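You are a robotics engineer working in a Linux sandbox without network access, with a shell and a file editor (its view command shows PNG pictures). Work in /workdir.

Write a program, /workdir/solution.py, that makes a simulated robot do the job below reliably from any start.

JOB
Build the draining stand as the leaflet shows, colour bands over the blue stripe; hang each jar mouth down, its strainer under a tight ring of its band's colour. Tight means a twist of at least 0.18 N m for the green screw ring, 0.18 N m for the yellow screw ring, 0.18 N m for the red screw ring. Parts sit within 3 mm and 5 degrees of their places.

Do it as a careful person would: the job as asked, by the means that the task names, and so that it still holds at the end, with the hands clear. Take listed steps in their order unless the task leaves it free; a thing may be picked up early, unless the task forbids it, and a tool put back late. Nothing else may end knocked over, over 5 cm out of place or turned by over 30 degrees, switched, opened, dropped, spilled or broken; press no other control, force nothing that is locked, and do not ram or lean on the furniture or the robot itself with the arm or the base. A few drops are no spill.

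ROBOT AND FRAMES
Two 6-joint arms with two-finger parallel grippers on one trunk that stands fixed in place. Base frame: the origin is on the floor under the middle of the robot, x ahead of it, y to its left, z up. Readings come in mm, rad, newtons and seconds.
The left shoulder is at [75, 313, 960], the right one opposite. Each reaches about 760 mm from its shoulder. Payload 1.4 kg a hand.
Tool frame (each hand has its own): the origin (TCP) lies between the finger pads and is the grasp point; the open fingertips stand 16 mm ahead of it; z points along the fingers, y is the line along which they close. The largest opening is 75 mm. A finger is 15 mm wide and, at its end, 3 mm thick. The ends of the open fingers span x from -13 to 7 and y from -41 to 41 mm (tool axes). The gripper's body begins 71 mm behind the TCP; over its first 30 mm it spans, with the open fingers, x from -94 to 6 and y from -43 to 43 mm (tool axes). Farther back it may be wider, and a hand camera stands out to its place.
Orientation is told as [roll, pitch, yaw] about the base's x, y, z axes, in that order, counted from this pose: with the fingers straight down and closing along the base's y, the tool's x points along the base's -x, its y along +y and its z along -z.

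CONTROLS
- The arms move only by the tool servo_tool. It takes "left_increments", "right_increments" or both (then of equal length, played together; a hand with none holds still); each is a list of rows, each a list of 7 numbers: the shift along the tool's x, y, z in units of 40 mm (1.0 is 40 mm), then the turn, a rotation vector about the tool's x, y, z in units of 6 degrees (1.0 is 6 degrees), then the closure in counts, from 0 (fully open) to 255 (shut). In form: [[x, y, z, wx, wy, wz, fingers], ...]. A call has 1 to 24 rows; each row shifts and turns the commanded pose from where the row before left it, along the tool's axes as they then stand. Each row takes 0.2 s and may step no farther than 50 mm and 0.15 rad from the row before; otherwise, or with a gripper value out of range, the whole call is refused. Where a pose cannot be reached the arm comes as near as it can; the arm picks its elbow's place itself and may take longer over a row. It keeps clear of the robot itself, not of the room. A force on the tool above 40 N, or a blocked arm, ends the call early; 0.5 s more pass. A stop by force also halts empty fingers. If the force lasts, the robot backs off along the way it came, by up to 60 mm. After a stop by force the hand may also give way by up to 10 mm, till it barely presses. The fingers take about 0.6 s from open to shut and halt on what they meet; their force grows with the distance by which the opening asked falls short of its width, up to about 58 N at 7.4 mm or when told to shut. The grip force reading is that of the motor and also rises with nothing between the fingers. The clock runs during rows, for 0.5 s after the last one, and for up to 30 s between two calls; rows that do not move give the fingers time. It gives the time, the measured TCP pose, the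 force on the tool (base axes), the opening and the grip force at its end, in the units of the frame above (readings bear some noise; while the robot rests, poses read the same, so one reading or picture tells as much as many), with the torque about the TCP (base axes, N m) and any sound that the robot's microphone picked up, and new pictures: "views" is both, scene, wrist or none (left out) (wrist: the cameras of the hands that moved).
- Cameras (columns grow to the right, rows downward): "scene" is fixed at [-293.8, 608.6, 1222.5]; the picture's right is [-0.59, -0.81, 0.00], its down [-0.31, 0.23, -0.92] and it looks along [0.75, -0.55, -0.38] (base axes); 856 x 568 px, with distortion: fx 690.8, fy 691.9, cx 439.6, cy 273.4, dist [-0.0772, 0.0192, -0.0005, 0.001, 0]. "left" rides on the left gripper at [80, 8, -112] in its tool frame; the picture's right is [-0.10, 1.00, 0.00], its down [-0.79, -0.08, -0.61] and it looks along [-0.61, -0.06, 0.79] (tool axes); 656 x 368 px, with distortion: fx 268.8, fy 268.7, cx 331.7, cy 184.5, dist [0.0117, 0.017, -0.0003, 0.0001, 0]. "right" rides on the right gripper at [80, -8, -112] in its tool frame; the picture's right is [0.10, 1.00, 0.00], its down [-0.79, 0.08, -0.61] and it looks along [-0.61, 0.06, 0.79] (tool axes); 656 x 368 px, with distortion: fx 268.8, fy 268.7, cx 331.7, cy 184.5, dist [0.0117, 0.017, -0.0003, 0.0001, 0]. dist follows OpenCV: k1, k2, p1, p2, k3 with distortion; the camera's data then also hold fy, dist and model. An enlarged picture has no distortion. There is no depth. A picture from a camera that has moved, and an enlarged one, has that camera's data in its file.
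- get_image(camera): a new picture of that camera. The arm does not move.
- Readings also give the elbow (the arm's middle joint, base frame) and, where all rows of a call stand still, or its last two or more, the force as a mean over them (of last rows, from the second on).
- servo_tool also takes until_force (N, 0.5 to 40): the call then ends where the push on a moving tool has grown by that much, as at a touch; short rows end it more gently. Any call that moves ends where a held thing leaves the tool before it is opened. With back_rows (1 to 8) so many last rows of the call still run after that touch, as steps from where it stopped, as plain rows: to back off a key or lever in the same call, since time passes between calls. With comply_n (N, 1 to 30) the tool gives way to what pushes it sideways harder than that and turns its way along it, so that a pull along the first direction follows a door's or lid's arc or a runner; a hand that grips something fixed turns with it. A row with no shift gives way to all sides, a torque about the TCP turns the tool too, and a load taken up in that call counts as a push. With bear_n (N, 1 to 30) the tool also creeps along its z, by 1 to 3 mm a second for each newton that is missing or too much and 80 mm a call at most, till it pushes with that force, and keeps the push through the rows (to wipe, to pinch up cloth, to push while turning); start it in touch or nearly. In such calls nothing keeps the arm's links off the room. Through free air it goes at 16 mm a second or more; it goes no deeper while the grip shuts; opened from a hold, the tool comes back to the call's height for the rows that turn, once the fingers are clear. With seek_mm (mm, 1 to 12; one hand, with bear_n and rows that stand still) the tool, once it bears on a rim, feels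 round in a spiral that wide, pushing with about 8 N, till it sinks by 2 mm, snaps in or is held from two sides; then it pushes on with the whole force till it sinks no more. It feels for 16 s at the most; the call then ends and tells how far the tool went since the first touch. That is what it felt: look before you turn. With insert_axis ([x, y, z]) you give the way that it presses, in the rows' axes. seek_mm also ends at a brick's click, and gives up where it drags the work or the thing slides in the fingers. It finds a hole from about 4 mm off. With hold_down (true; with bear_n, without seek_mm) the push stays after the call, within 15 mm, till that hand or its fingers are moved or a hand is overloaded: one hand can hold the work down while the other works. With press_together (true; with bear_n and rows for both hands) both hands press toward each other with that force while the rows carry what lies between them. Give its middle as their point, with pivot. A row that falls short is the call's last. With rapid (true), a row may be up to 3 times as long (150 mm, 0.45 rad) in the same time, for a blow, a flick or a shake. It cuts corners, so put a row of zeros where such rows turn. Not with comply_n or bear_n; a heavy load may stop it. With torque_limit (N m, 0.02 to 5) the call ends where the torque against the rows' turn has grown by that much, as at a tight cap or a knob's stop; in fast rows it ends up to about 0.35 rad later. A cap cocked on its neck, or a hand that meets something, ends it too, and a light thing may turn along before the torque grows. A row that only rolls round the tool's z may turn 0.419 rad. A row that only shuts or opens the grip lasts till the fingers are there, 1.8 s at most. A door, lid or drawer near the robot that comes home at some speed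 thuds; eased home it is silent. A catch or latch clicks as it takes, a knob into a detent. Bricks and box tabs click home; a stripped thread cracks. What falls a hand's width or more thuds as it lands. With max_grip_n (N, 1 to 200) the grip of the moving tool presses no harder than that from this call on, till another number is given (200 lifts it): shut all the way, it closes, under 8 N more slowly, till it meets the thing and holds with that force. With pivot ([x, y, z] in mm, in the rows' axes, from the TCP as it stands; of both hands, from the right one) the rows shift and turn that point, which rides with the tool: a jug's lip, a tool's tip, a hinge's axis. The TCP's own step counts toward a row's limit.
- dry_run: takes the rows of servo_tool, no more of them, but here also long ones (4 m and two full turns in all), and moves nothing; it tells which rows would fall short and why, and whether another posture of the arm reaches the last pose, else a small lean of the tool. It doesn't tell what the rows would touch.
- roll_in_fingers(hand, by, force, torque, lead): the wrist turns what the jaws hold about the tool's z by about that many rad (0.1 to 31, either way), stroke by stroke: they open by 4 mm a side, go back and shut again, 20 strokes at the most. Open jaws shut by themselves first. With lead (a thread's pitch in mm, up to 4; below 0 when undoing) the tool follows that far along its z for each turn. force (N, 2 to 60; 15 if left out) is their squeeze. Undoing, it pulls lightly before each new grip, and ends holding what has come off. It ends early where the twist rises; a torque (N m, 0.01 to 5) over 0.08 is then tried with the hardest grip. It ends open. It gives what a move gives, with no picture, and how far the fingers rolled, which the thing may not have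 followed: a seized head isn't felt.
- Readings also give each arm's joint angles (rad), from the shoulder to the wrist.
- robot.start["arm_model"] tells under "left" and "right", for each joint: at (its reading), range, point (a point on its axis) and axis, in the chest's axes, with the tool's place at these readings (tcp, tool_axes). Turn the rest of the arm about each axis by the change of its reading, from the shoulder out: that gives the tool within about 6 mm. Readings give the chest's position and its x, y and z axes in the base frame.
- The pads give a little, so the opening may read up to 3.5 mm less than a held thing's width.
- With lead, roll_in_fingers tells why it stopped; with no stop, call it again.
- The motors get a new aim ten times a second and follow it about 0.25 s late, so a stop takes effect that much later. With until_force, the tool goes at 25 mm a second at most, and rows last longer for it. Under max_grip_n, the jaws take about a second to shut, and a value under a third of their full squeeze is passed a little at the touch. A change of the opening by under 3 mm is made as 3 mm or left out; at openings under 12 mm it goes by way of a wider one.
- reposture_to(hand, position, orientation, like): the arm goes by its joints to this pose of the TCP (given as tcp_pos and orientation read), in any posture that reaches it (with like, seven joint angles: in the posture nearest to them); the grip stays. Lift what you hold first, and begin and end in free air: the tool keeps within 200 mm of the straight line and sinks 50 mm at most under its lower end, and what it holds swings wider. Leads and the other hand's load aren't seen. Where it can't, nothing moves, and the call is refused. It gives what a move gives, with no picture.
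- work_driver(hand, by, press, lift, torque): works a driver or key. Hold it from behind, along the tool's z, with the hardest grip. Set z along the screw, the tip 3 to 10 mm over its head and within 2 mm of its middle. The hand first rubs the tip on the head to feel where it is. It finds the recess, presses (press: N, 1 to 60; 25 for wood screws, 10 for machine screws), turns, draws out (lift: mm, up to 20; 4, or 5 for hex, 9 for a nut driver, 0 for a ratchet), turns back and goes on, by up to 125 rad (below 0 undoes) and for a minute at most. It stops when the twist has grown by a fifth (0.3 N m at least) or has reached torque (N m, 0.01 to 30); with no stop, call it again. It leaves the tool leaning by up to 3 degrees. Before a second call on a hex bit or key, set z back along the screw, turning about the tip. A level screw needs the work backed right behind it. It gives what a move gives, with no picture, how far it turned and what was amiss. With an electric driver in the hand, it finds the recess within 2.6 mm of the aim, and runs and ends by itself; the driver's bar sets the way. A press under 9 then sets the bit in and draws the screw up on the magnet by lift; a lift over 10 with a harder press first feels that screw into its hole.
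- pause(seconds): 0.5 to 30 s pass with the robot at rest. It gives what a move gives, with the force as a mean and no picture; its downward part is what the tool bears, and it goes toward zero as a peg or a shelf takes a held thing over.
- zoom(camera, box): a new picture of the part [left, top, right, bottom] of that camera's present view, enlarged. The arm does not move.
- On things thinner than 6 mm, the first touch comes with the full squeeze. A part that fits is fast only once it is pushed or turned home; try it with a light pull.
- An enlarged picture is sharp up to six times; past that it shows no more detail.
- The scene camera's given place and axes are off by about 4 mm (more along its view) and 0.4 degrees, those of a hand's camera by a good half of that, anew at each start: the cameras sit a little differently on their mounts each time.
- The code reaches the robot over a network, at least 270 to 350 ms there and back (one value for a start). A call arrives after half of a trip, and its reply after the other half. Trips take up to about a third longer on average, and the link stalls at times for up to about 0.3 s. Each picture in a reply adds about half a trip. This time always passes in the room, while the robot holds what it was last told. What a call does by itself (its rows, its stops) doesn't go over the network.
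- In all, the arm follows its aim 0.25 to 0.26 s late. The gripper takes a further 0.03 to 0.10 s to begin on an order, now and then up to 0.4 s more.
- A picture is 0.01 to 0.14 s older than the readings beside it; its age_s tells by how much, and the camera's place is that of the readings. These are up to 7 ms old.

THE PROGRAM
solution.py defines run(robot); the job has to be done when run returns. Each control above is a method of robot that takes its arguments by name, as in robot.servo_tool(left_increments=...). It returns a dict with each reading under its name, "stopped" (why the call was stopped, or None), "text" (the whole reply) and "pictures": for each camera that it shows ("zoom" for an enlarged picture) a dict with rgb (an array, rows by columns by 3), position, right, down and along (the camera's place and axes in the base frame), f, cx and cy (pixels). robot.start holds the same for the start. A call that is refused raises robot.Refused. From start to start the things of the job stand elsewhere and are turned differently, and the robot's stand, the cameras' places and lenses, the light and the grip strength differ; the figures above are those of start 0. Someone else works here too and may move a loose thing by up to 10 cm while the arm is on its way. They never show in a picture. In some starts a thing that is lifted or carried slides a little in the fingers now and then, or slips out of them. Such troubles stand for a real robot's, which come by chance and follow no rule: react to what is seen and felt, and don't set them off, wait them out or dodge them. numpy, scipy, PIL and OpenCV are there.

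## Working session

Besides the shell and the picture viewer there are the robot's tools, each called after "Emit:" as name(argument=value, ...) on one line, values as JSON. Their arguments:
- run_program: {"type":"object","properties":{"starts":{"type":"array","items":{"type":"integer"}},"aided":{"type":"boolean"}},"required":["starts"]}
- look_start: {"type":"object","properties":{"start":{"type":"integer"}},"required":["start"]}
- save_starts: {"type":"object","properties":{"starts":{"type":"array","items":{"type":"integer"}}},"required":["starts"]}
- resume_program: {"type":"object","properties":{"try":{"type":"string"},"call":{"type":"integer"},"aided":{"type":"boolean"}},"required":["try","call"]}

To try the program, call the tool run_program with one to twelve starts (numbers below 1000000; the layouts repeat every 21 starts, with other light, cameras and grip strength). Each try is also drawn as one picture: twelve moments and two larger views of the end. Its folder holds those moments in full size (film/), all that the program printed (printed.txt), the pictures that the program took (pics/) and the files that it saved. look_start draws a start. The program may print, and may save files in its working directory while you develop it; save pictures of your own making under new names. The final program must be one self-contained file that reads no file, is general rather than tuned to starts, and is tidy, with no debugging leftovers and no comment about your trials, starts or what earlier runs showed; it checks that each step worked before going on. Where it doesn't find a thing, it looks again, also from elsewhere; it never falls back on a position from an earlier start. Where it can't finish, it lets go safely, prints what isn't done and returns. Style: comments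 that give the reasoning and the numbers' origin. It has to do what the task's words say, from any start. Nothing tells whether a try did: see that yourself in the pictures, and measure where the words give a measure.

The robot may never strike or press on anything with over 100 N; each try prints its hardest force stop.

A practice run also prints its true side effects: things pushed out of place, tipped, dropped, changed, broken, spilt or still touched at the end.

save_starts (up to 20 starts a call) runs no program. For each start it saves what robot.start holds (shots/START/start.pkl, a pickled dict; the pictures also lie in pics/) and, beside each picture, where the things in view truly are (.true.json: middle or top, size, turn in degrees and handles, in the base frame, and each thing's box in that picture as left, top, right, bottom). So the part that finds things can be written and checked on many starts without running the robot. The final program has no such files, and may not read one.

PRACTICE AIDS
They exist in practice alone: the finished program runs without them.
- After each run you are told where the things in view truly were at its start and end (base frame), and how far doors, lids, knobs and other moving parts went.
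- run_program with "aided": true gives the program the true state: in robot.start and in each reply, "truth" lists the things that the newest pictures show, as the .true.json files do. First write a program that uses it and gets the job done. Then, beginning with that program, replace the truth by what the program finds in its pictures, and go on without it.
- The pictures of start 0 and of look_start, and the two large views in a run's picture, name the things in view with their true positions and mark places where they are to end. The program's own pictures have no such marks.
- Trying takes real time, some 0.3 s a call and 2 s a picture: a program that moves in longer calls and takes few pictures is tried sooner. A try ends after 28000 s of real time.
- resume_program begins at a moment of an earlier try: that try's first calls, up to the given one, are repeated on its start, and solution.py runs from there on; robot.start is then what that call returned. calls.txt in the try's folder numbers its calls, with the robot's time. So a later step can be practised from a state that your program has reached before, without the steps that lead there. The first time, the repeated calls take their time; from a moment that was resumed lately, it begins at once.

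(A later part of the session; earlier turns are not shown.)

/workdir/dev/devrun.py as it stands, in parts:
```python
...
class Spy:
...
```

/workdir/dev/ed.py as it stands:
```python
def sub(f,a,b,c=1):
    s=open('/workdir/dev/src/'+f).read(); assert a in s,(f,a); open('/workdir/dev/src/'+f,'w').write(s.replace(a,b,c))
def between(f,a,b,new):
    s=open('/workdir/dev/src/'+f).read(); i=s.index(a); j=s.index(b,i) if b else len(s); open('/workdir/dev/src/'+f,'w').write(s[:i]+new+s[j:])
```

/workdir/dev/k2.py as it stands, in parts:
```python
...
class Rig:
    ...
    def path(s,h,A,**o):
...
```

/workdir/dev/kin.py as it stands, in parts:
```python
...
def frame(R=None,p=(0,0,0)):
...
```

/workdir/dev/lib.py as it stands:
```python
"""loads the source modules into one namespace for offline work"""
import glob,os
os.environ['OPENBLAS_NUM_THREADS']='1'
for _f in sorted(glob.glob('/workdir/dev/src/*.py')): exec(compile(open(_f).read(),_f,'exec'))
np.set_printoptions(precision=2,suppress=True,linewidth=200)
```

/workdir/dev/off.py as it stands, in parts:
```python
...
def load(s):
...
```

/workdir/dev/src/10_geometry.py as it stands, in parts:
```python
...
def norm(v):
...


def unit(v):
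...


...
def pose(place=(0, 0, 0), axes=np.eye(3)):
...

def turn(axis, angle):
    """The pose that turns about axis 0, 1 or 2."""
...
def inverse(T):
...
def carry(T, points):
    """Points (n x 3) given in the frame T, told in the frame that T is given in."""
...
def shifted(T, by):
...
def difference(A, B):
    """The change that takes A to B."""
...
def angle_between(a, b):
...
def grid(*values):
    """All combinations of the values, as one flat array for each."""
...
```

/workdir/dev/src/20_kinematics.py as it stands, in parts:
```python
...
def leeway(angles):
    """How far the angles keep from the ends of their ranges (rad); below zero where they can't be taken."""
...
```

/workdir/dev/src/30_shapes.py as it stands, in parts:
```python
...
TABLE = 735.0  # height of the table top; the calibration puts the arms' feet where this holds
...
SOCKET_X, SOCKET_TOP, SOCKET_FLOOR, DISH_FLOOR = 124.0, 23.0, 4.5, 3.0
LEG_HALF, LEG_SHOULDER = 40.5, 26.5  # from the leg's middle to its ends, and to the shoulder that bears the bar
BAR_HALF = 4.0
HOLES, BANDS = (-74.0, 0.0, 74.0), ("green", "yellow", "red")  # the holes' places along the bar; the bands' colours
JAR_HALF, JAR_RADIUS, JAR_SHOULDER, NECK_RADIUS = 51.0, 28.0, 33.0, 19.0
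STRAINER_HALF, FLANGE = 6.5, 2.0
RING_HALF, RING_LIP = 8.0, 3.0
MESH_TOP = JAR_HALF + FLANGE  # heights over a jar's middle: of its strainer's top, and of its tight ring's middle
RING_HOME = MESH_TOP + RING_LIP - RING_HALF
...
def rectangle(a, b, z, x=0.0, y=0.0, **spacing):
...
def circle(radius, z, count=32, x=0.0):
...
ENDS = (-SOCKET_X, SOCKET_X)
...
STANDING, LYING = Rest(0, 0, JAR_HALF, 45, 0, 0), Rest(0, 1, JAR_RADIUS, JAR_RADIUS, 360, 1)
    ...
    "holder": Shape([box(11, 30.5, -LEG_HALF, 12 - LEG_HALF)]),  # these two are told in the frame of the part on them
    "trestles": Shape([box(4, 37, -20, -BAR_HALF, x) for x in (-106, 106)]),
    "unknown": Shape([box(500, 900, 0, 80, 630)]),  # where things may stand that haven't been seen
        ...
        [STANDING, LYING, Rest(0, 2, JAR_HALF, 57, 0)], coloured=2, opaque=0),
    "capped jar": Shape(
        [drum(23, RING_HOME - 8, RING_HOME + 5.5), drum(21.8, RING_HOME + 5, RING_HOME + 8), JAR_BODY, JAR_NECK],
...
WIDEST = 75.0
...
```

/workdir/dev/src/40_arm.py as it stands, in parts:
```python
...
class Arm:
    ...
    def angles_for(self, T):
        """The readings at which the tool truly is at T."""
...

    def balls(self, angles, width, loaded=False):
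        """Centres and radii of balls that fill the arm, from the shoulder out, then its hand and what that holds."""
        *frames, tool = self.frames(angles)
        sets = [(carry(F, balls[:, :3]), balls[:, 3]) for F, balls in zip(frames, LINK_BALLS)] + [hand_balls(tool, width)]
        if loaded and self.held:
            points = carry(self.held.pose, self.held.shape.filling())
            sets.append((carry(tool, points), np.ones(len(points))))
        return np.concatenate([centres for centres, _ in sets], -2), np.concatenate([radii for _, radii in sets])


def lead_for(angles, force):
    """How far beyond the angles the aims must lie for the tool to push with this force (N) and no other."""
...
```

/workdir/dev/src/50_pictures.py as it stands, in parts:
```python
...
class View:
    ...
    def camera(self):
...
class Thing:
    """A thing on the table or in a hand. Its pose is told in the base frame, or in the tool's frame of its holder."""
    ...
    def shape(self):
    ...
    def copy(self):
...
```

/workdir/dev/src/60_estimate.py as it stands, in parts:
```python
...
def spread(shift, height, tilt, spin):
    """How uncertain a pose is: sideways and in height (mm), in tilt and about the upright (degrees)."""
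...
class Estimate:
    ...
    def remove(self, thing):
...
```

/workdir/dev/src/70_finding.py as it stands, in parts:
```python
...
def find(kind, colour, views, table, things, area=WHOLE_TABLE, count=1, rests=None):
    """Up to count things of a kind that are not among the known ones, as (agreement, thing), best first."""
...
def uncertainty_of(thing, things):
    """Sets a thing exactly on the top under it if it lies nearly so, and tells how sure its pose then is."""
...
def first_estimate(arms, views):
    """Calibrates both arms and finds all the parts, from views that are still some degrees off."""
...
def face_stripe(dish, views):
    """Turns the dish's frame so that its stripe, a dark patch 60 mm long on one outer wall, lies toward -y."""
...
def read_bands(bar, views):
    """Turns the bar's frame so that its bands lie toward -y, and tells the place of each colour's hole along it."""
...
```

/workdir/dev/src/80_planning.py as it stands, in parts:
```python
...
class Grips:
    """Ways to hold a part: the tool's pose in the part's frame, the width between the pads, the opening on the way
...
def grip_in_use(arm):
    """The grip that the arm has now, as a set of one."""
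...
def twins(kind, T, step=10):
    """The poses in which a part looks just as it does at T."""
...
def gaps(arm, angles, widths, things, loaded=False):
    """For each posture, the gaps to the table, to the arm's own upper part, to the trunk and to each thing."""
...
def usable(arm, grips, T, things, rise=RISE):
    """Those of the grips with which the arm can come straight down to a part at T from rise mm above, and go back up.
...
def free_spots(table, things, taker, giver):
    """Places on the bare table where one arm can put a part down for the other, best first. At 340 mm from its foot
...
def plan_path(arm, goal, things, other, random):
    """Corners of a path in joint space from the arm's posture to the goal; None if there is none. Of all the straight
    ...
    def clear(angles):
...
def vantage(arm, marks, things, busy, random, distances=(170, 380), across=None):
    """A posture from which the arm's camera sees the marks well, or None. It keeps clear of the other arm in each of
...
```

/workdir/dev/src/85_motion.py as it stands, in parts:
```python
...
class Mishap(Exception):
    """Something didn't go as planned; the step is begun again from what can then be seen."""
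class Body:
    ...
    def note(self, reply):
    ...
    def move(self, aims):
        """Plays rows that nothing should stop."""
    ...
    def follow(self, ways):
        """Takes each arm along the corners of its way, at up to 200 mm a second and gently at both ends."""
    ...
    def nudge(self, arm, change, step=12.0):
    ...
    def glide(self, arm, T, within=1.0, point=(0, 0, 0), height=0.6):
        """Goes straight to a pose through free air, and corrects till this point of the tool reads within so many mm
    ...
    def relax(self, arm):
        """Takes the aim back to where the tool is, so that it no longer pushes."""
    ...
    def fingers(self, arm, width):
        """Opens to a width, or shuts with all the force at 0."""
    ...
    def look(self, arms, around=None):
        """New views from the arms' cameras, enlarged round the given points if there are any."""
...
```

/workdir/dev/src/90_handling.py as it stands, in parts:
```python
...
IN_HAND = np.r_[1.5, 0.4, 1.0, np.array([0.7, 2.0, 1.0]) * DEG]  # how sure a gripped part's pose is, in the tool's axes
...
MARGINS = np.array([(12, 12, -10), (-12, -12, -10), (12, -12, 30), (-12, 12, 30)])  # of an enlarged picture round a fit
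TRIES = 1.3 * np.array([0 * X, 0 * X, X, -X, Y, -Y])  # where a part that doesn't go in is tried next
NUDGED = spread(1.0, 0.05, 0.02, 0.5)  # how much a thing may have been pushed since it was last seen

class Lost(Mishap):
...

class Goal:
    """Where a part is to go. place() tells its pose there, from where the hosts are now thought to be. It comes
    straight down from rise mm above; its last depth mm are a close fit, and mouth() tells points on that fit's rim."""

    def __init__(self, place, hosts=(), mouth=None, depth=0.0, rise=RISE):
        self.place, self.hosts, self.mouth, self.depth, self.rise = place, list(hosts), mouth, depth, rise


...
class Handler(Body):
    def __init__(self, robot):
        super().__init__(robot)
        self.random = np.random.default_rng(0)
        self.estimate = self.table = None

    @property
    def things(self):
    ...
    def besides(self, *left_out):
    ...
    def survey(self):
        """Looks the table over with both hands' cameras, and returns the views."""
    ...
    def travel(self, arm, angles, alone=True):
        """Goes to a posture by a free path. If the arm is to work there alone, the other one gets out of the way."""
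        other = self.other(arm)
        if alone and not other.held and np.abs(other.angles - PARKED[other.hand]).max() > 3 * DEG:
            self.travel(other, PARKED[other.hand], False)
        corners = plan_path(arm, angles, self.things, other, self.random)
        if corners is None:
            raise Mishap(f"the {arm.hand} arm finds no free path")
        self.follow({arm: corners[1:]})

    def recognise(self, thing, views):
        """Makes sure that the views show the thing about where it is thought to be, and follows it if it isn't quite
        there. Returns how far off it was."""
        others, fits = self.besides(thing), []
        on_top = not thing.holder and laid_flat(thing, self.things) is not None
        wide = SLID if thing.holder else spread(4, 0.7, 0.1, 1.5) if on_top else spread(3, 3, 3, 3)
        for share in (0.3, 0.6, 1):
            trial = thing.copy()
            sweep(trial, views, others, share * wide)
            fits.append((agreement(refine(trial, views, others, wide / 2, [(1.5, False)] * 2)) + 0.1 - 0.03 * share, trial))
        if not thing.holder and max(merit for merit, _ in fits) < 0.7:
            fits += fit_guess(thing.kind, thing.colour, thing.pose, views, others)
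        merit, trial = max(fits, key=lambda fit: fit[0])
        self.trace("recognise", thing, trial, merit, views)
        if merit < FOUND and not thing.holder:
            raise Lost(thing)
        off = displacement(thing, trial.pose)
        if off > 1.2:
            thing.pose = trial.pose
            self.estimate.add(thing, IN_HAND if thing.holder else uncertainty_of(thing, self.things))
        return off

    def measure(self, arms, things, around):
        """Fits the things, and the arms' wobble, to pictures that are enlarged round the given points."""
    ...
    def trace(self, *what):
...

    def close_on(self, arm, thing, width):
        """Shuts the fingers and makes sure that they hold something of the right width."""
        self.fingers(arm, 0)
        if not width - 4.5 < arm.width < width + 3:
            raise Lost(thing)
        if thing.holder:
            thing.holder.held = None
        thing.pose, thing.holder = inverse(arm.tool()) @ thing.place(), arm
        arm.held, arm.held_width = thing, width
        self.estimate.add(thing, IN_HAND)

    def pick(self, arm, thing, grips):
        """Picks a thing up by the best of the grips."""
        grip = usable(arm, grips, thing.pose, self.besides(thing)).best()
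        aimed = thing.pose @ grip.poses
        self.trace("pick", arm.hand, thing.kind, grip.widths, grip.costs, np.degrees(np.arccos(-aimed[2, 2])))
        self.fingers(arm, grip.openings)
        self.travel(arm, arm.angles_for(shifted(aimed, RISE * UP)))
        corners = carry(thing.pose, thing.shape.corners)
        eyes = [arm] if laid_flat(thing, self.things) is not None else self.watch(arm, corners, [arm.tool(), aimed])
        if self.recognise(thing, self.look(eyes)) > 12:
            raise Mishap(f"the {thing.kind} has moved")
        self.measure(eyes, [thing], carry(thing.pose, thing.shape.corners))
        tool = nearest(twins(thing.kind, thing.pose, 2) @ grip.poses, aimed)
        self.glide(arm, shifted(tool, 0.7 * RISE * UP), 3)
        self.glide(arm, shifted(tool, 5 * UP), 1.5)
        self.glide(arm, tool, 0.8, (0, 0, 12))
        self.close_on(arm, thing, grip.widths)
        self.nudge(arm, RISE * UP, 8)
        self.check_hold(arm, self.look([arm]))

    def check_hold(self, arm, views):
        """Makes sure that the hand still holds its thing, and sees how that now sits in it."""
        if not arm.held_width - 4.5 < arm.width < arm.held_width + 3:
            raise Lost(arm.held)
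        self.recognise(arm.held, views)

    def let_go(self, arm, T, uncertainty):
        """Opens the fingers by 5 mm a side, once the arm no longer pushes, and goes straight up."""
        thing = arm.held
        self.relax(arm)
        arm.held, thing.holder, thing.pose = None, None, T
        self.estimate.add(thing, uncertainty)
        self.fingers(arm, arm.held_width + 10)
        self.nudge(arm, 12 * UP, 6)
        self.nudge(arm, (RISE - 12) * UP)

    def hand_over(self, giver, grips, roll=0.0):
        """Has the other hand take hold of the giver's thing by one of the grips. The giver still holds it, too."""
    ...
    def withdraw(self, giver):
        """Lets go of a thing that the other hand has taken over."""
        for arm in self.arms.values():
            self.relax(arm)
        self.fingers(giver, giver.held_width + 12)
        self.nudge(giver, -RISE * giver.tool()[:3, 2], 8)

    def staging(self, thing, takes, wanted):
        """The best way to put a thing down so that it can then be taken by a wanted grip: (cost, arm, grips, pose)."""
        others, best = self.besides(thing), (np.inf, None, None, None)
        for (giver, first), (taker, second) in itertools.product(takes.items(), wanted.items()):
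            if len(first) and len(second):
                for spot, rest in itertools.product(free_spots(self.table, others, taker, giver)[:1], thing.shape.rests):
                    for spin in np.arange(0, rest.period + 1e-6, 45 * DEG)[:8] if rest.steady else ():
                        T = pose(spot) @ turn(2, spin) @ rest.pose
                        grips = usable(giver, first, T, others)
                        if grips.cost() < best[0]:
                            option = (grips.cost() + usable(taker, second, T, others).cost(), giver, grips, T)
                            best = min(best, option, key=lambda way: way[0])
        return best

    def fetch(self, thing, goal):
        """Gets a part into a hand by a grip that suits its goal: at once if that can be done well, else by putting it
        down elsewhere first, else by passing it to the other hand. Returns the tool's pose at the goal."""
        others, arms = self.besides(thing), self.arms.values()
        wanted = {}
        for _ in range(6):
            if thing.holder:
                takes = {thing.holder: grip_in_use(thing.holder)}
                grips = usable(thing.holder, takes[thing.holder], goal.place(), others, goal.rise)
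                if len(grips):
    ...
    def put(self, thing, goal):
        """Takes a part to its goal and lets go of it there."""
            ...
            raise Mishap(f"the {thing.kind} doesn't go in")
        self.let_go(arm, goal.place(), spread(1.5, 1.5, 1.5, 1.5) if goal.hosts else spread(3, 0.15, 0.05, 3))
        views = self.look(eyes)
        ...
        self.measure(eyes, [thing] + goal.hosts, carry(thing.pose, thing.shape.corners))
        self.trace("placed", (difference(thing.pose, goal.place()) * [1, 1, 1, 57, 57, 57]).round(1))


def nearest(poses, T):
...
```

```bash
cd /workdir/dev; python - <<'EOF'
from ed import *
f='90_handling.py'
sub(f,'''        corners = plan_path(arm, angles, self.things, other, self.random)
        if corners is None:
            raise Mishap(f"the {arm.hand} arm finds no free path")
        self.follow({arm: corners[1:]})
''','''        # An empty hand keeps high where it can. A part is carried no higher than need be, as it may slip out.
        for unknown in ([UNKNOWN], [], [])[bool(arm.held):]:
            corners = plan_path(arm, angles, self.things + unknown, other, self.random)
            if corners is not None:
                return self.follow({arm: corners[1:]})
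        raise Mishap(f"the {arm.hand} arm finds no free path")

    def relocate(self, thing, T, holder, uncertainty):
        """Notes that a thing, with all that is fitted to it, is now at T; with a holder, T is in its tool's frame."""
        change = T @ inverse(thing.place())
        for part in self.things:
            if part.base is thing:
                part.pose, part.holder = change @ part.place(), holder
                self.estimate.add(part, FITTED)
        thing.pose, thing.holder = T, holder
        self.estimate.add(thing, uncertainty)
''')
sub(f,'''            thing.pose = trial.pose
            self.estimate.add(thing, IN_HAND if thing.holder else uncertainty_of(thing, self.things))
''','''            uncertainty = IN_HAND if thing.holder else uncertainty_of(trial, others)
            self.relocate(thing, trial.pose, thing.holder, uncertainty)
''')
sub(f,'''NUDGED = ''','''FITTED = spread(1.5, 1.5, 1.5, 1.5)  # how sure the pose of a part is that has been let go in its seat
NUDGED = ''')
between(f,'    def close_on','    def pick','''    def close_on(self, arm, thing, width):
        """Shuts the fingers and makes sure that they hold something of the right width."""
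        self.fingers(arm, 0)
        arm.held_width = width
        if not arm.holding():
            raise Lost(thing)
        arm.held, thing.base = thing, None
        self.relocate(thing, inverse(arm.tool()) @ thing.place(), arm, IN_HAND)

''')
sub(f,'''        if not arm.held_width - 4.5 < arm.width < arm.held_width + 3:
''','''        if not arm.holding():
''')
sub('40_arm.py','''    def balls(self''','''    def holding(self):
        """Whether the fingers are shut on the width that they should be; their pads give by up to 3.5 mm."""
        return self.closure == 255 and self.held_width - 4.5 < self.width < self.held_width + 3

    def balls(self''')
sub(f,'''        grip = usable(arm, grips, thing.pose, self.besides(thing)).best()
''','''        grips = usable(arm, grips, thing.pose, self.besides(thing))
        if not len(grips):
            raise Mishap(f"the {arm.hand} hand can't get at the {thing.kind}")
        grip = grips.best()
''')
sub(f,'''        thing = arm.held
        self.relax(arm)
        arm.held, thing.holder, thing.pose = None, None, T
        self.estimate.add(thing, uncertainty)
''','''        self.relax(arm)
        self.relocate(arm.held, T, None, uncertainty)
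        arm.held = None
''')
sub(f,'''        self.fingers(giver, giver.held_width + 12)
''','''        giver.held = None
        self.fingers(giver, giver.held_width + 14)
''')
sub(f,'''                    for spin in np.arange(0, rest.period + 1e-6, 45 * DEG)[:8] if rest.steady else ():
                        T = pose(spot) @ turn(2, spin) @ rest.pose
                        grips = usable(giver, first, T, others)
                        if grips.cost() < best[0]:
                            option = (grips.cost() + usable(taker, second, T, others).cost(), giver, grips, T)
                            best = min(best, option, key=lambda way: way[0])
        return best
''','''                    for spin in np.arange(0, rest.period + 1e-6, 45 * DEG)[:8] if rest.risk < best[0] else ():
                        T = pose(spot) @ turn(2, spin) @ rest.pose
                        grips = usable(giver, first, T, others)
                        cost = rest.risk + grips.cost()
                        if cost < best[0]:
                            option = (cost + usable(taker, second, T, others).cost(), giver, grips, T)
                            best = min(best, option, key=lambda way: way[0])
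        return best

    def stow(self, arm):
        """Frees a hand by putting what it holds down on the bare table."""
        thing = arm.held
        T = self.staging(thing, {arm: grip_in_use(arm)}, {arm: GRIPS[thing.kind]})[3]
        if T is None:
            self.hand_over(arm, GRIPS[thing.kind])
            self.withdraw(arm)
            raise Mishap(f"the {thing.kind} can't be put down from that grip")
        self.put(thing, Goal(lambda: T))
''')
sub(f,'''        others, arms = self.besides(thing), self.arms.values()
        wanted = {}
''','''        others, arms, wanted = self.besides(thing), self.arms.values(), {}
        for arm in arms:
            if arm.held not in (None, thing):
                self.stow(arm)
''')
between(f,'        self.let_go(arm, goal.place()','        self.trace("placed"','''        self.let_go(arm, goal.place(), FITTED if goal.hosts else spread(3, 0.15, 0.05, 3))
        thing.base = (goal.hosts[0].base or goal.hosts[0]) if goal.hosts else None
        self.recognise(thing, self.look(eyes))
        self.measure(eyes, [thing], carry(thing.pose, thing.shape.corners))
''')
EOF
cat > src/92_searching.py <<'EOF'


# ----------------------------------------------------------------------------------------------------------------
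# Getting over mishaps, and looking for what has been moved, dropped or not yet seen.
# ----------------------------------------------------------------------------------------------------------------

NEARBY = 170.0  # a thing may be moved by 100 mm, and one that falls bounces about as far
DISTRICTS = np.c_[tuple(grid((380, 640), (-520, -260, 0, 260, 520), (TABLE,)))]  # with NEARBY, they cover all in reach
HINT = 0.18  # the agreement from which a doubtful find is worth a closer look


class Searcher(Handler):
    def views_of(self, marks, distances, enlarged=False):
        """Two views of the marks from different sides; by free hands, as far as there are any."""
        arms = sorted(self.arms.values(), key=lambda arm: (bool(arm.held), norm(marks.mean(0) - FOOT[arm.hand])))
        views, sight = [], None
        for arm in arms + arms[:1] * 2 + arms[1:]:
            other = self.other(arm)
            busy = [other.balls(other.angles, other.width, True)]
            angles = vantage(arm, marks, self.things, busy, self.random, distances, sight)
            if angles is not None and len(views) < 2:
                if not arm.held:
                    self.fingers(arm, WIDEST)
                self.travel(arm, angles, False)
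                views += self.look([arm], marks if enlarged else None)
                sight = unit(marks.mean(0) - views[-1].camera[:3, 3])
        return views

    def seek(self, kind, colour, views, area):
        """Takes a closer look at whatever in the views might be the thing. Returns it, or None."""
        for hint, guess in find(kind, colour, views, self.table, self.things, area, 3):
            if hint > HINT:
                corners = carry(guess.pose, guess.shape.corners)
                close = self.views_of(np.vstack([corners + 1.5 * d for d in MARGINS]), (170, 330), True)
                spot = guess.pose[:2, 3] + np.array([[-25], [25]])
                fits = find(kind, colour, close, self.table, self.things, spot) if close else []
                self.trace("seek", kind, hint, guess.pose[:3, 3], [(m, t.pose[:3, 3]) for m, t in fits], views + close)
                if fits and fits[0][0] > FOUND:
                    return self.orient(fits[0][1], views + close)
        return None

    def orient(self, thing, views):
        if thing.kind == "dish":
            face_stripe(thing, views)
        elif thing.kind == "bar":
            self.holes = read_bands(thing, views)
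        return thing

    def hunt(self, kind, colour, places):
        """Looks for a thing round each of the places in turn. Returns it, or None."""
        for place in places:
            views = self.views_of(circle(0.6 * NEARBY, TABLE, 8)[:, :3] + place * [1, 1, 0], (280, 460))
            thing = views and self.seek(kind, colour, views, place[:2] + np.array([[-NEARBY], [NEARBY]]))
            if thing:
                return thing
        return None

    def find_again(self, thing):
        """Looks for a thing, first round its last place. If it stays lost it is forgotten, with what was fitted to it."""
        fitted = [part for part in self.things if part.base is thing]
        for part in fitted + [thing]:
            self.estimate.remove(part)
        last = thing.pose[:3, 3]
        found = self.hunt(thing.kind, thing.colour, [last, *DISTRICTS[np.argsort(norm(DISTRICTS - last))[:4]]])
        if found:
            for part in fitted:
                self.estimate.add(part, FITTED)
            thing.base = None
            self.relocate(thing, found.pose, None, uncertainty_of(found, self.things))

    def retreat(self, arm):
        """Draws a hand out of a tight place: upward or back along its fingers, whichever is freer."""
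        def room(way):
            angles = arm.angles_for(pose(tool[:3, 3] + np.outer((0, 0.25, 0.6, 1), way), tool[:3, :3]))
            return np.where(leeway(angles) > -3 * DEG, gaps(arm, np.nan_to_num(angles), arm.width, self.things, True).min(-1), -99)

        tool = arm.tool()
        way = max((RISE * UP, -RISE * tool[:3, 2]), key=lambda way: room(way).sum())
        if room(way)[0] < ROOM and room(way).min() > -99:
            self.nudge(arm, way, 8)

    def make_safe(self):
        """Stops pushing, sorts out which hand still holds what and draws both back. Returns what has slipped out."""
        self.note(self.robot.pause(seconds=1))
        arms, dropped = self.arms.values(), []
        for thing in {arm.held for arm in arms} - {None}:
            holders = [arm for arm in arms if arm.held is thing and arm.holding()]
            if not holders:
                self.relocate(thing, thing.place(), None, LOOSE)
                dropped.append(thing)
            elif thing.holder not in holders:
                self.relocate(thing, inverse(holders[0].tool()) @ thing.place(), holders[0], IN_HAND)
        for arm in arms:
            self.relax(arm)
            if arm.held and arm.held.holder is not arm:
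                arm.held = None
        for arm in sorted(arms, key=lambda arm: bool(arm.held)):
            if not arm.held and arm.closure == 255:
                self.fingers(arm, arm.width + 14)
            self.retreat(arm)
        return dropped

    def recover(self, mishap):
        lost = self.make_safe()
        if isinstance(mishap, Lost) and not mishap.thing.holder and mishap.thing not in lost:
            lost.append(mishap.thing)
        for thing in lost:
            if thing.base:  # it may have gone along with what it is fitted to
                self.find_again(thing.base)
            if thing in self.things and not (thing.base and self.still_there(thing)):
                self.find_again(thing)

    def still_there(self, thing):
        try:
            self.recognise(thing, self.views_of(carry(thing.pose, thing.shape.corners), (170, 330)))
        except Lost:
            return False
        return True
EOF
cat > src/95_job.py <<'EOF'


# ----------------------------------------------------------------------------------------------------------------
# The job. Every step starts from what is known to be done, so after a mishap it is simply begun again.
# ----------------------------------------------------------------------------------------------------------------

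STROKE = 180 * DEG  # what the wrist can roll in one go, with room to spare
PITCH = 4.0  # of the jars' thread; a ring that lies loose on the neck is home after a turn and a third
LOOSE_RING = RING_HOME + 1.3 * PITCH
ON_RING = pose(9 * UP, DOWN)  # the tool on a ring's axis, with the finger tips level with the ring's lower edge
BY_THE_RING = Grips("capped jar", pose(RING_HOME * UP) @ ON_RING[None], *np.array([[46.0], [60.0], [0]]))
TIGHT = 0.33  # N m: the 0.18 that is asked for, the 0.1 that the readings may be off by, and a margin
ATTEMPTS = 7  # for each step


def sits(thing, T, within=4.5):
    """Whether a part is at T. A close fit keeps it within 2 mm, and one that hasn't gone in is 8 mm high or more."""
    change = difference(thing.pose, nearest(twins(thing.kind, T, 2), thing.pose))
    return not thing.holder and norm(change[:3]) < within and norm(change[3:]) < 5 * DEG


def stroke_start(arm, ring_pose, things):
    """The tool's pose on a ring from which the arm can roll through a whole stroke and lift the jar, or None."""
    tools = ring_pose @ ON_RING @ turn(2, np.arange(0, 360, 10) * DEG)
    angles = arm.angles_for(np.array([tools, shifted(tools, RISE * UP)]))
    room = gaps(arm, np.nan_to_num(angles[0]), 60, things).min(-1)
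    ease = np.minimum(leeway(angles).min(0), (room - 8) * DEG)
    ease = np.min([np.roll(ease, -k) for k in range(round(STROKE / DEG / 10) + 1)], 0)
    return tools[ease.argmax()] if ease.max() > 2 * DEG else None


def rolling(arm, angles):
    """Aims that roll the tool about its axis by each of the angles and follow the thread meanwhile."""
    tools = arm.tool() @ pose(np.outer(np.r_[0, angles], UP) * PITCH / (2 * np.pi)) @ turn(2, np.r_[0, angles])
    postures = arm.angles_for(tools)
    return arm.aim + postures[1:] - postures[0]


class Job(Searcher):
    def __init__(self, robot):
        super().__init__(robot)
        self.holes, self.tight = {}, set()
        self.screwer = None

    def take_stock(self):
        """Calibrates the arms and finds the parts; what the survey leaves in doubt is looked at from nearby."""
        views = self.survey()
        self.estimate, self.table = first_estimate(self.arms, views)
        for thing in self.things[:]:
            self.orient(thing, views)
            if thing.kind in ("leg", "bar"):
                self.estimate.add(Thing("holder" if thing.kind == "leg" else "trestles", thing.pose), LEVEL)
        return views

    def look_closer(self, views):
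        for kind, colour, count in PARTS:
            for _ in range(count - len(self.known(kind, colour)) if kind in GRIPS else 0):
                thing = self.seek(kind, colour or LOOKS[kind], views, WHOLE_TABLE)
                if thing:
                    self.estimate.add(thing, uncertainty_of(thing, self.things))

    def known(self, kind, colour=None):
        return [thing for thing in self.estimate.all(kind) if colour in (None, thing.colour)]

    def part(self, kind, colour=None, taken=()):
        """A part of this kind: the one that is in hand, or else the easiest to take. It is hunted if none is known."""
        options = [thing for thing in self.known(kind, colour) if thing not in taken]
        if not options:
            thing = self.hunt(kind, colour or LOOKS[kind], DISTRICTS)
            if not thing:
                raise Missing(f"no {colour + ' ' if colour else ''}{kind} can be found")
            self.estimate.add(thing, uncertainty_of(thing, self.things))
            return thing

        def effort(thing):
            return -1 if thing.holder else min(usable(arm, GRIPS[kind], thing.pose, self.besides(thing)).cost()
                                               for arm in self.arms.values())

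        return min(options, key=effort) if len(options) > 1 else options[0]

    def seated(self, kind, goal):
        return next((thing for thing in self.known(kind) if sits(thing, goal.place())), None)

    def seat(self, thing, goal):
        self.put(thing, goal)
        if not sits(thing, goal.place()):
            raise Mishap(f"the {thing.kind} doesn't sit in its place")
        return thing

    def build_stand(self):
        """Stands both legs in the dish's sockets and lays the bar on them. The bar's frame has the bands on the same
        side as the dish's frame has the stripe, so it only has to be laid parallel. Returns the bar."""
        dish = self.part("dish")
        sockets = [Goal(lambda x=x: dish.pose @ pose((x, 0, SOCKET_FLOOR + LEG_HALF)), [dish],
                        lambda x=x: carry(dish.pose, rectangle(6, 26, SOCKET_TOP, x, step=12)[:, :3]),
                        SOCKET_TOP - SOCKET_FLOOR) for x in ENDS]
        for bar in self.known("bar"):
            if sits(bar, dish.pose @ pose(BAR_HEIGHT * UP), 6):
                return bar
        for goal in sockets:
            if not self.seated("leg", goal):
                self.seat(self.part("leg", taken=[self.seated("leg", socket) for socket in sockets]), goal)
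        legs = [self.seated("leg", goal) for goal in sockets]
        if None in legs:
            raise Mishap("a leg has left its socket")

        def on_legs():
            a, b = (leg.pose[:2, 3] for leg in legs)
            return pose([*(a + b) / 2, TABLE + BAR_HEIGHT]) @ turn(2, np.arctan2(*(b - a)[::-1]))

        def tenons():
            return np.vstack([carry(leg.pose, rectangle(3.5, 12, LEG_HALF, step=8)[:, :3]) for leg in legs])

        return self.seat(self.part("bar"), Goal(on_legs, legs, tenons, LEG_HALF - LEG_SHOULDER))

    def hang_jar(self, colour):
        """Fits a jar with its strainer and ring while it stands upright, where both can be seen and lie still, and
        then hangs it by its shoulder in the hole by the ring's colour."""
        bar = self.build_stand()
        x = self.holes[colour]
        goal = Goal(lambda: bar.pose @ pose((x, 0, BAR_HALF + JAR_SHOULDER), DOWN), [bar],
                    lambda: carry(bar.pose, circle(24.5, BAR_HALF, 8, x)[:, :3]), RING_HOME + RING_HALF - JAR_SHOULDER, 110)
        capped = self.known("capped jar", colour)
        if capped and colour in self.tight and sits(capped[0], goal.place()):
            return
        wanted = {arm: usable(arm, GRIPS["capped jar"], goal.place(), self.besides(*capped), goal.rise)
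                  for arm in self.arms.values()}
        hanger = min(wanted, key=lambda arm: wanted[arm].cost() + norm(bar.pose[:3, 3] - FOOT[arm.hand]) / 100)
        self.screwer = self.other(hanger)
        jar = capped[0] if capped else self.cap_jar(colour)
        if colour not in self.tight:
            if jar.holder is not self.screwer or angle_between(jar.pose[:3, 2], -UP) > 8 * DEG:
                self.stand_for_work(jar)
                self.pick(self.screwer, jar, BY_THE_RING)
            self.hand_over(self.screwer, wanted[hanger], STROKE)
            self.tighten(jar)
            self.tight.add(colour)
            self.withdraw(self.screwer)
        self.seat(jar, goal)

    def workable(self, jar, T):
        others = [thing for thing in self.besides(jar) if thing.base is not jar]
        return T[2, 2] > 0.99 and stroke_start(self.screwer, T @ pose(LOOSE_RING * UP), others) is not None

    def stand_for_work(self, jar):
        """Stands a jar where the screwing arm has room for whole strokes, if it doesn't stand so already."""
        if jar.holder or not self.workable(jar, jar.pose):
            spots = free_spots(self.table, self.besides(jar), self.screwer, self.other(self.screwer))
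            places = [T for T in pose(np.reshape(spots, (-1, 3))) @ STANDING.pose if self.workable(jar, T)]
            if not places:
                raise Mishap("there is no room to work on a jar")
            self.put(jar, Goal(lambda: places[0]))
            if not self.workable(jar, jar.pose):
                raise Mishap("the jar doesn't stand where it was put")

    def cap_jar(self, colour):
        """Puts strainer and ring on a jar and starts the thread. Returns the three as one thing, in the screwing hand."""
        begun = [thing.base for thing in self.things if thing.base and thing.base.kind == "jar"]
        ready = [jar for jar in self.known("jar") if jar.holder or self.workable(jar, jar.pose)]
        jar = (begun + ready + [None])[0] or self.part("jar")
        self.stand_for_work(jar)

        def rim():
            return carry(jar.pose, circle(NECK_RADIUS, JAR_HALF, 8)[:, :3])

        goal = Goal(lambda: jar.pose @ pose((MESH_TOP - STRAINER_HALF) * UP), [jar], rim, 2 * STRAINER_HALF - FLANGE)
        strainer = self.seated("strainer", goal) or self.seat(self.part("strainer"), goal)
        ring = self.part("ring", colour)
        goal = Goal(lambda: jar.pose @ pose(LOOSE_RING * UP), [jar, strainer], rim, MESH_TOP + RING_HALF - LOOSE_RING)
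        if not sits(ring, goal.place()):
            self.seat(ring, goal)
        self.start_thread(jar, ring)
        capped = Thing("capped jar", pose([*ring.pose[:2, 3], jar.pose[2, 3]]), colour)
        for thing in (jar, strainer, ring):
            self.estimate.remove(thing)
        self.close_on(self.screwer, capped, 46)
        self.nudge(self.screwer, RISE * UP, 8)
        self.check_hold(self.screwer, self.look([self.screwer]))
        return capped

    def start_thread(self, jar, ring):
        """Two strokes, pressing with 5 N. The jar slips round on the table for part of each, but the ring takes
        more than half a turn of thread, which is enough to lift the jar by."""
        arm = self.screwer
        aimed = stroke_start(arm, pose(ring.pose[:3, 3]), [thing for thing in self.besides(jar) if thing.base is not jar])
        if aimed is None:
            raise Mishap("there is no room to turn the ring")
        self.fingers(arm, BY_THE_RING.openings[0])
        self.travel(arm, arm.angles_for(shifted(aimed, RISE * UP)))
        if self.recognise(ring, self.look([arm])) > 12:
            raise Lost(ring)
        for stroke in range(2):
            if stroke:
                self.fingers(arm, BY_THE_RING.openings[0])
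                self.move({arm: rolling(arm, np.linspace(0, -STROKE, 14)[1:])})
                self.recognise(ring, self.look([arm]))
            self.measure([arm], [ring], carry(ring.pose, ring.shape.corners))
            tool = pose([*ring.pose[:2, 3], jar.pose[2, 3] + LOOSE_RING - 1.5 * stroke + ON_RING[2, 3]], aimed[:3, :3])
            self.glide(arm, shifted(tool, 25 * UP * (not stroke)), 2)
            self.glide(arm, tool, 0.8, (0, 0, 12))
            self.fingers(arm, 0)
            arm.held_width = BY_THE_RING.widths[0]
            if not arm.holding():
                raise Lost(ring)
            between = inverse(arm.tool()) @ ring.pose
            aims = rolling(arm, np.linspace(0, STROKE, 24)[1:])
            self.move({arm: aims + lead_for(aims, -5 * UP)})
            self.relax(arm)
            jar.pose = shifted(jar.pose, ((arm.tool() @ between)[:3, 3] - ring.pose[:3, 3]) * [1, 1, 0])
            ring.pose = pose([*(arm.tool() @ between)[:2, 3], ring.pose[2, 3] - 1.5])

    def twist(self):
        """The twist on the ring as each of the two hands reads it."""
        axis = self.screwer.tool()[:3, 2]
        return np.array([-self.screwer.torque @ axis, self.other(self.screwer).torque @ axis])

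    def tighten(self, jar):
        """Screws the ring home while the other hand holds the jar. Once it is seated, the twist grows by 0.03 N m
        for each degree, so the last steps are short: the fingers would slip off at about 0.7 N m."""
        arm, turned = self.screwer, 0
        for _ in range(5):
            start, rolled = arm.tool(), 0
            while rolled < STROKE - 5 * DEG:
                step = min((10 if self.twist().mean() < 0.12 else 5) * DEG, STROKE - rolled)
                self.move({arm: rolling(arm, [step])})
                rolled += step
                if self.twist().mean() > TIGHT:
                    self.note(self.robot.pause(seconds=0.5))
                    self.trace("tight", (turned + rolled) / DEG, self.twist())
                    if self.twist().mean() > TIGHT and self.twist().min() > 0.8 * TIGHT:
                        return
                if not all(hand.holding() for hand in self.arms.values()):
                    raise Mishap("a hand has slipped off the jar")
            turned += rolled
            self.relax(arm)
            self.fingers(arm, BY_THE_RING.openings[0])
            self.move({arm: rolling(arm, np.linspace(0, -rolled, 14)[1:])})
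            self.check_hold(jar.holder, self.look(self.arms.values()))
            self.measure(self.arms.values(), [jar], carry(jar.place(), jar.shape.corners))
            self.glide(arm, nearest(twins(jar.kind, jar.place(), 2) @ BY_THE_RING.poses[0], start), 0.8, (0, 0, 12), 1)
            self.fingers(arm, 0)
        raise Mishap("the ring turns and turns without getting tight")

    def inspect(self):
        """Looks the finished stand over, so that whatever has got out of place since it was put is done again."""
        things = self.known("bar") + self.known("capped jar")
        views = self.views_of(np.vstack([carry(thing.pose, thing.shape.corners) for thing in things]), (250, 400))
        for thing in things:
            self.recognise(thing, views)

    def persist(self, step, *arguments):
        """Runs a step till it works. Returns None then, or else the last mishap."""
        mishap = None
        for attempt in range(ATTEMPTS + 1):
            try:
                if mishap:
                    self.recover(mishap)
                if attempt == ATTEMPTS or isinstance(mishap, Missing):
                    break
                step(*arguments)
                return None
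            except (Mishap, self.robot.Refused) as error:
                print(f"{step.__name__}: {error}")
                mishap = error
        return mishap

    def finish(self):
        """Puts down whatever is still held and takes both hands clear."""
        for arm in self.arms.values():
            if arm.held:
                self.stow(arm)
        for arm in self.arms.values():
            self.fingers(arm, WIDEST)
            self.travel(arm, PARKED[arm.hand], False)

    def work(self):
        """Does the job, and returns what of it isn't done."""
        self.persist(self.look_closer, self.take_stock())
        undone = []
        for last in (False, True):
            mishap = self.persist(self.build_stand)
            if mishap:
                undone = [f"the stand and its jars ({mishap})"]
                break
            mishaps = {colour: self.persist(self.hang_jar, colour) for colour in self.hanging_order()}
            undone = [f"the {colour} jar ({mishap})" for colour, mishap in mishaps.items() if mishap]
            if not last:
                self.persist(self.inspect)
        if self.persist(self.finish):
            undone.append("taking the hands clear")
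        return undone

    def hanging_order(self):
        """The hole farthest from the nearer arm comes first, so that the hand needn't reach over a jar."""
        bar = self.part("bar")
        foot = min(FOOT.values(), key=lambda foot: norm(bar.pose[:3, 3] - foot))
        return sorted(self.holes, key=lambda colour: -norm(carry(bar.pose, self.holes[colour] * X[None])[0] - foot))


def run(robot):
    undone = Job(robot).work()
    print("Not done: " + "; ".join(undone) if undone else "The stand is built and all three jars hang in it.")
EOF
python - <<'EOF'
import sys; sys.path.insert(0,'/workdir/dev')
from ed import *
sub('90_handling.py','''class Goal:''','''class Missing(Mishap):
    """A part that can't be found anywhere; trying again wouldn't help."""


class Goal:''')
sub('90_handling.py','''        self.estimate = self.table = None
''','''        self.estimate = self.table = None
        self.holes = {}  # for each band's colour, the place of its hole along the bar
''')
sub('95_job.py','''        self.holes, self.tight = {}, set()
        self.screwer = None
''','''        self.tight = set()  # the colours of the rings that have been tightened
        self.screwer = None  # the arm that turns the rings; the other one holds the jar then, and hangs it
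''')
sub('30_shapes.py','''BAR_HALF = 4.0
''','''BAR_HALF = 4.0
BAR_HEIGHT = SOCKET_FLOOR + LEG_HALF + LEG_SHOULDER + BAR_HALF  # of its middle, in the finished stand
''')
EOF
cat off.py | head -50; ls ../shots/0 ../shots/0/pics; python -c "
import json;d=json.load(open('/workdir/shots/0/pics/000_scene.true.json'));print(type(d)); print([t for t in (d if isinstance(d,list) else d['things']) if 'jar' not in t['name'] and 'ring' not in t['name'] and 'strainer' not in t['name']])"
```

```text
"""offline helpers on survey logs"""
from lib import *
import pickle,time,sys,glob
from sheet import sheet
KINDS={'drip dish':'dish','holed bar':'bar','stand leg':'leg','sprouting jar':'jar','mesh strainer':'strainer','draining stand parts board':'board','draining stand leaflet':'leaflet','napkin':'napkin'}
def load(s):
    L=pickle.load(open(sorted(glob.glob(f'/workdir/survey/*_start{s}.pkl'))[-1],'rb')); st=L[0]
    arms={h:Arm(h,st) for h in HANDS}; views=[]
    for h in HANDS: arms[h].white=white_of([r['pictures'][h] for r in L])
    for r in L:
        for h in HANDS:
            a=arms[h]; a.angles=read_angles(r,h); a.aim=r['cmd'][h] if 'cmd' in r else a.angles
        S={h:Stance(arms[h]) for h in HANDS}
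        views+=[View(r['pictures'][h],h,S) for h in HANDS]
    truth={}
    for r in L:
        for t in r['truth']: truth[(t['name'],tuple(np.round(np.array(t['centre'])/8)))]=t
    tr=[]
    for t in truth.values():
        k='ring' if 'ring' in t['name'] else KINDS[t['name']]
        if not any(k==x['kind'] and norm(np.array(t['centre'])-x['centre'])<10 for x in tr): tr.append(dict(t,kind=k))
    return arms,views,tr
def overlay(v,things,others=None,scale=1):
    im=cv2.resize(v.image,None,fx=scale,fy=scale,interpolation=cv2.INTER_CUBIC)
    for s in sightings([v],things,things if others is None else others):
        for q,sd in zip(s.locate()[1],s.side): cv2.circle(im,tuple((((q+.5)*scale-.5)*16).astype(int)),14,(255,0,255) if sd else (0,255,255),-1,cv2.LINE_AA,4)
    return im
def true_thing(t):
    k=t['kind']; c=np.array(t['centre'],float)
    if k in('dish','board','leaflet','napkin'): c[2]=TABLE
    if k=='leg': c[2]=785.5
    if k=='strainer' and not t['tilt']: c[2]+=.5
    T=pose(c)@turn(2,t.get('yaw',0)*DEG)@turn(0,t.get('tilt',0)*DEG)
    return Thing(k,T,{'board':'blue','dish':'white','bar':'wood','leg':'wood','jar':'jade','strainer':'steel','leaflet':'white','napkin':'white'}.get(k) or t['name'].split()[0])
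def truth_cal(s):
    arms,views,tr=load(s); est=Estimate(arms)
    for t in tr:
        if t['kind'] in SHAPES and t['kind']!='napkin' and not t['tilt']: est.add(true_thing(t),spread(.4,.3,.02,.4))
    est.adjust(views,est.all('board'),[(r,True) for r in(40,30,24,18,12,8,5,4)])
    est.covariance[:48,:48]=Estimate(arms).covariance; est.covariance[:48,48:]=0; est.covariance[48:,:48]=0
    seen=est.adjust(views,[t for t in est.things if t.kind not in('jar','strainer')],[(r,False) for r in(5,4,3,2,2,2)])
    return est,views,tr,seen
def calibrated(s):
    arms,views,tr=load(s); e,w=pickle.load(open('/workdir/dev/truecal.pkl','rb'))[s]
    for h in HANDS: arms[h].errors=e[h]
    for v,x in zip(views,w): v.stance.wobble=x; v.stance.update()
    return arms,views,tr
def versus(th,tr):
    k={'cloth':'napkin'}.get(th.kind,th.kind); c=[t for t in tr if t['kind']==k]
    if not c: return 0,0,'?'
../shots/0:
pics
start.pkl

../shots/0/pics:
000_left.json
000_left.png
000_left.true.json
000_right.json
000_right.png
000_right.true.json
000_scene.json
000_scene.png
000_scene.true.json
<class 'dict'>
[{'name': 'drip dish', 'centre': [540.0, 90.0, 746.0], 'size': [282.0, 108.0, 23.0], 'yaw': -90.0, 'tilt': 0, 'foot_top_z': [735.0, 758.0], 'box': [301, 290, 424, 359]}, {'name': 'holed bar', 'centre': [513.0, 490.0, 765.0], 'size': [276.0, 74.0, 8.0], 'yaw': -2.0, 'tilt': 0, 'foot_top_z': [761.0, 769.0], 'box': [88, 337, 199, 462]}, {'name': 'stand leg', 'centre': [599.0, 377.0, 785.0], 'size': [10.0, 50.0, 81.0], 'yaw': -92.0, 'tilt': 0, 'foot_top_z': [745.0, 826.0], 'box': [191, 298, 213, 353]}, {'name': 'stand leg', 'centre': [597.0, 317.0, 785.0], 'size': [10.0, 50.0, 81.0], 'yaw': -92.0, 'tilt': 0, 'foot_top_z': [745.0, 826.0], 'box': [231, 288, 254, 342]}, {'name': 'draining stand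 parts board', 'centre': [510.0, 410.0, 748.0], 'size': [270.0, 300.0, 26.0], 'yaw': -92.0, 'tilt': 0, 'foot_top_z': [735.0, 761.0], 'box': [76, 320, 346, 495]}, {'name': 'draining stand parts board', 'centre': [508.0, -247.0, 740.0], 'size': [270.0, 300.0, 10.0], 'yaw': -88.0, 'tilt': 0, 'foot_top_z': [735.0, 745.0], 'box': [506, 238, 676, 329]}]
```

```bash
cd /workdir; cat > solution.py <<'EOF'
import sys; sys.path.insert(0,'/workdir/dev')
from devrun import *
def run(robot):
    w=Handler(Spy(robot)); L=[robot.start]; p=w.play
    def play(aims,**o):
        r=p(aims,**o)
        if o.get('views'): L.append(dict(w.reply,cmd={h:a.aim.copy() for h,a in w.arms.items()}))
        return r
    w.play=play; w.survey()
    for r in L: r['pictures'].pop('scene',None)
    pickle.dump(L,open('survey.pkl','wb'))
EOF
```

```text
(no output)
```

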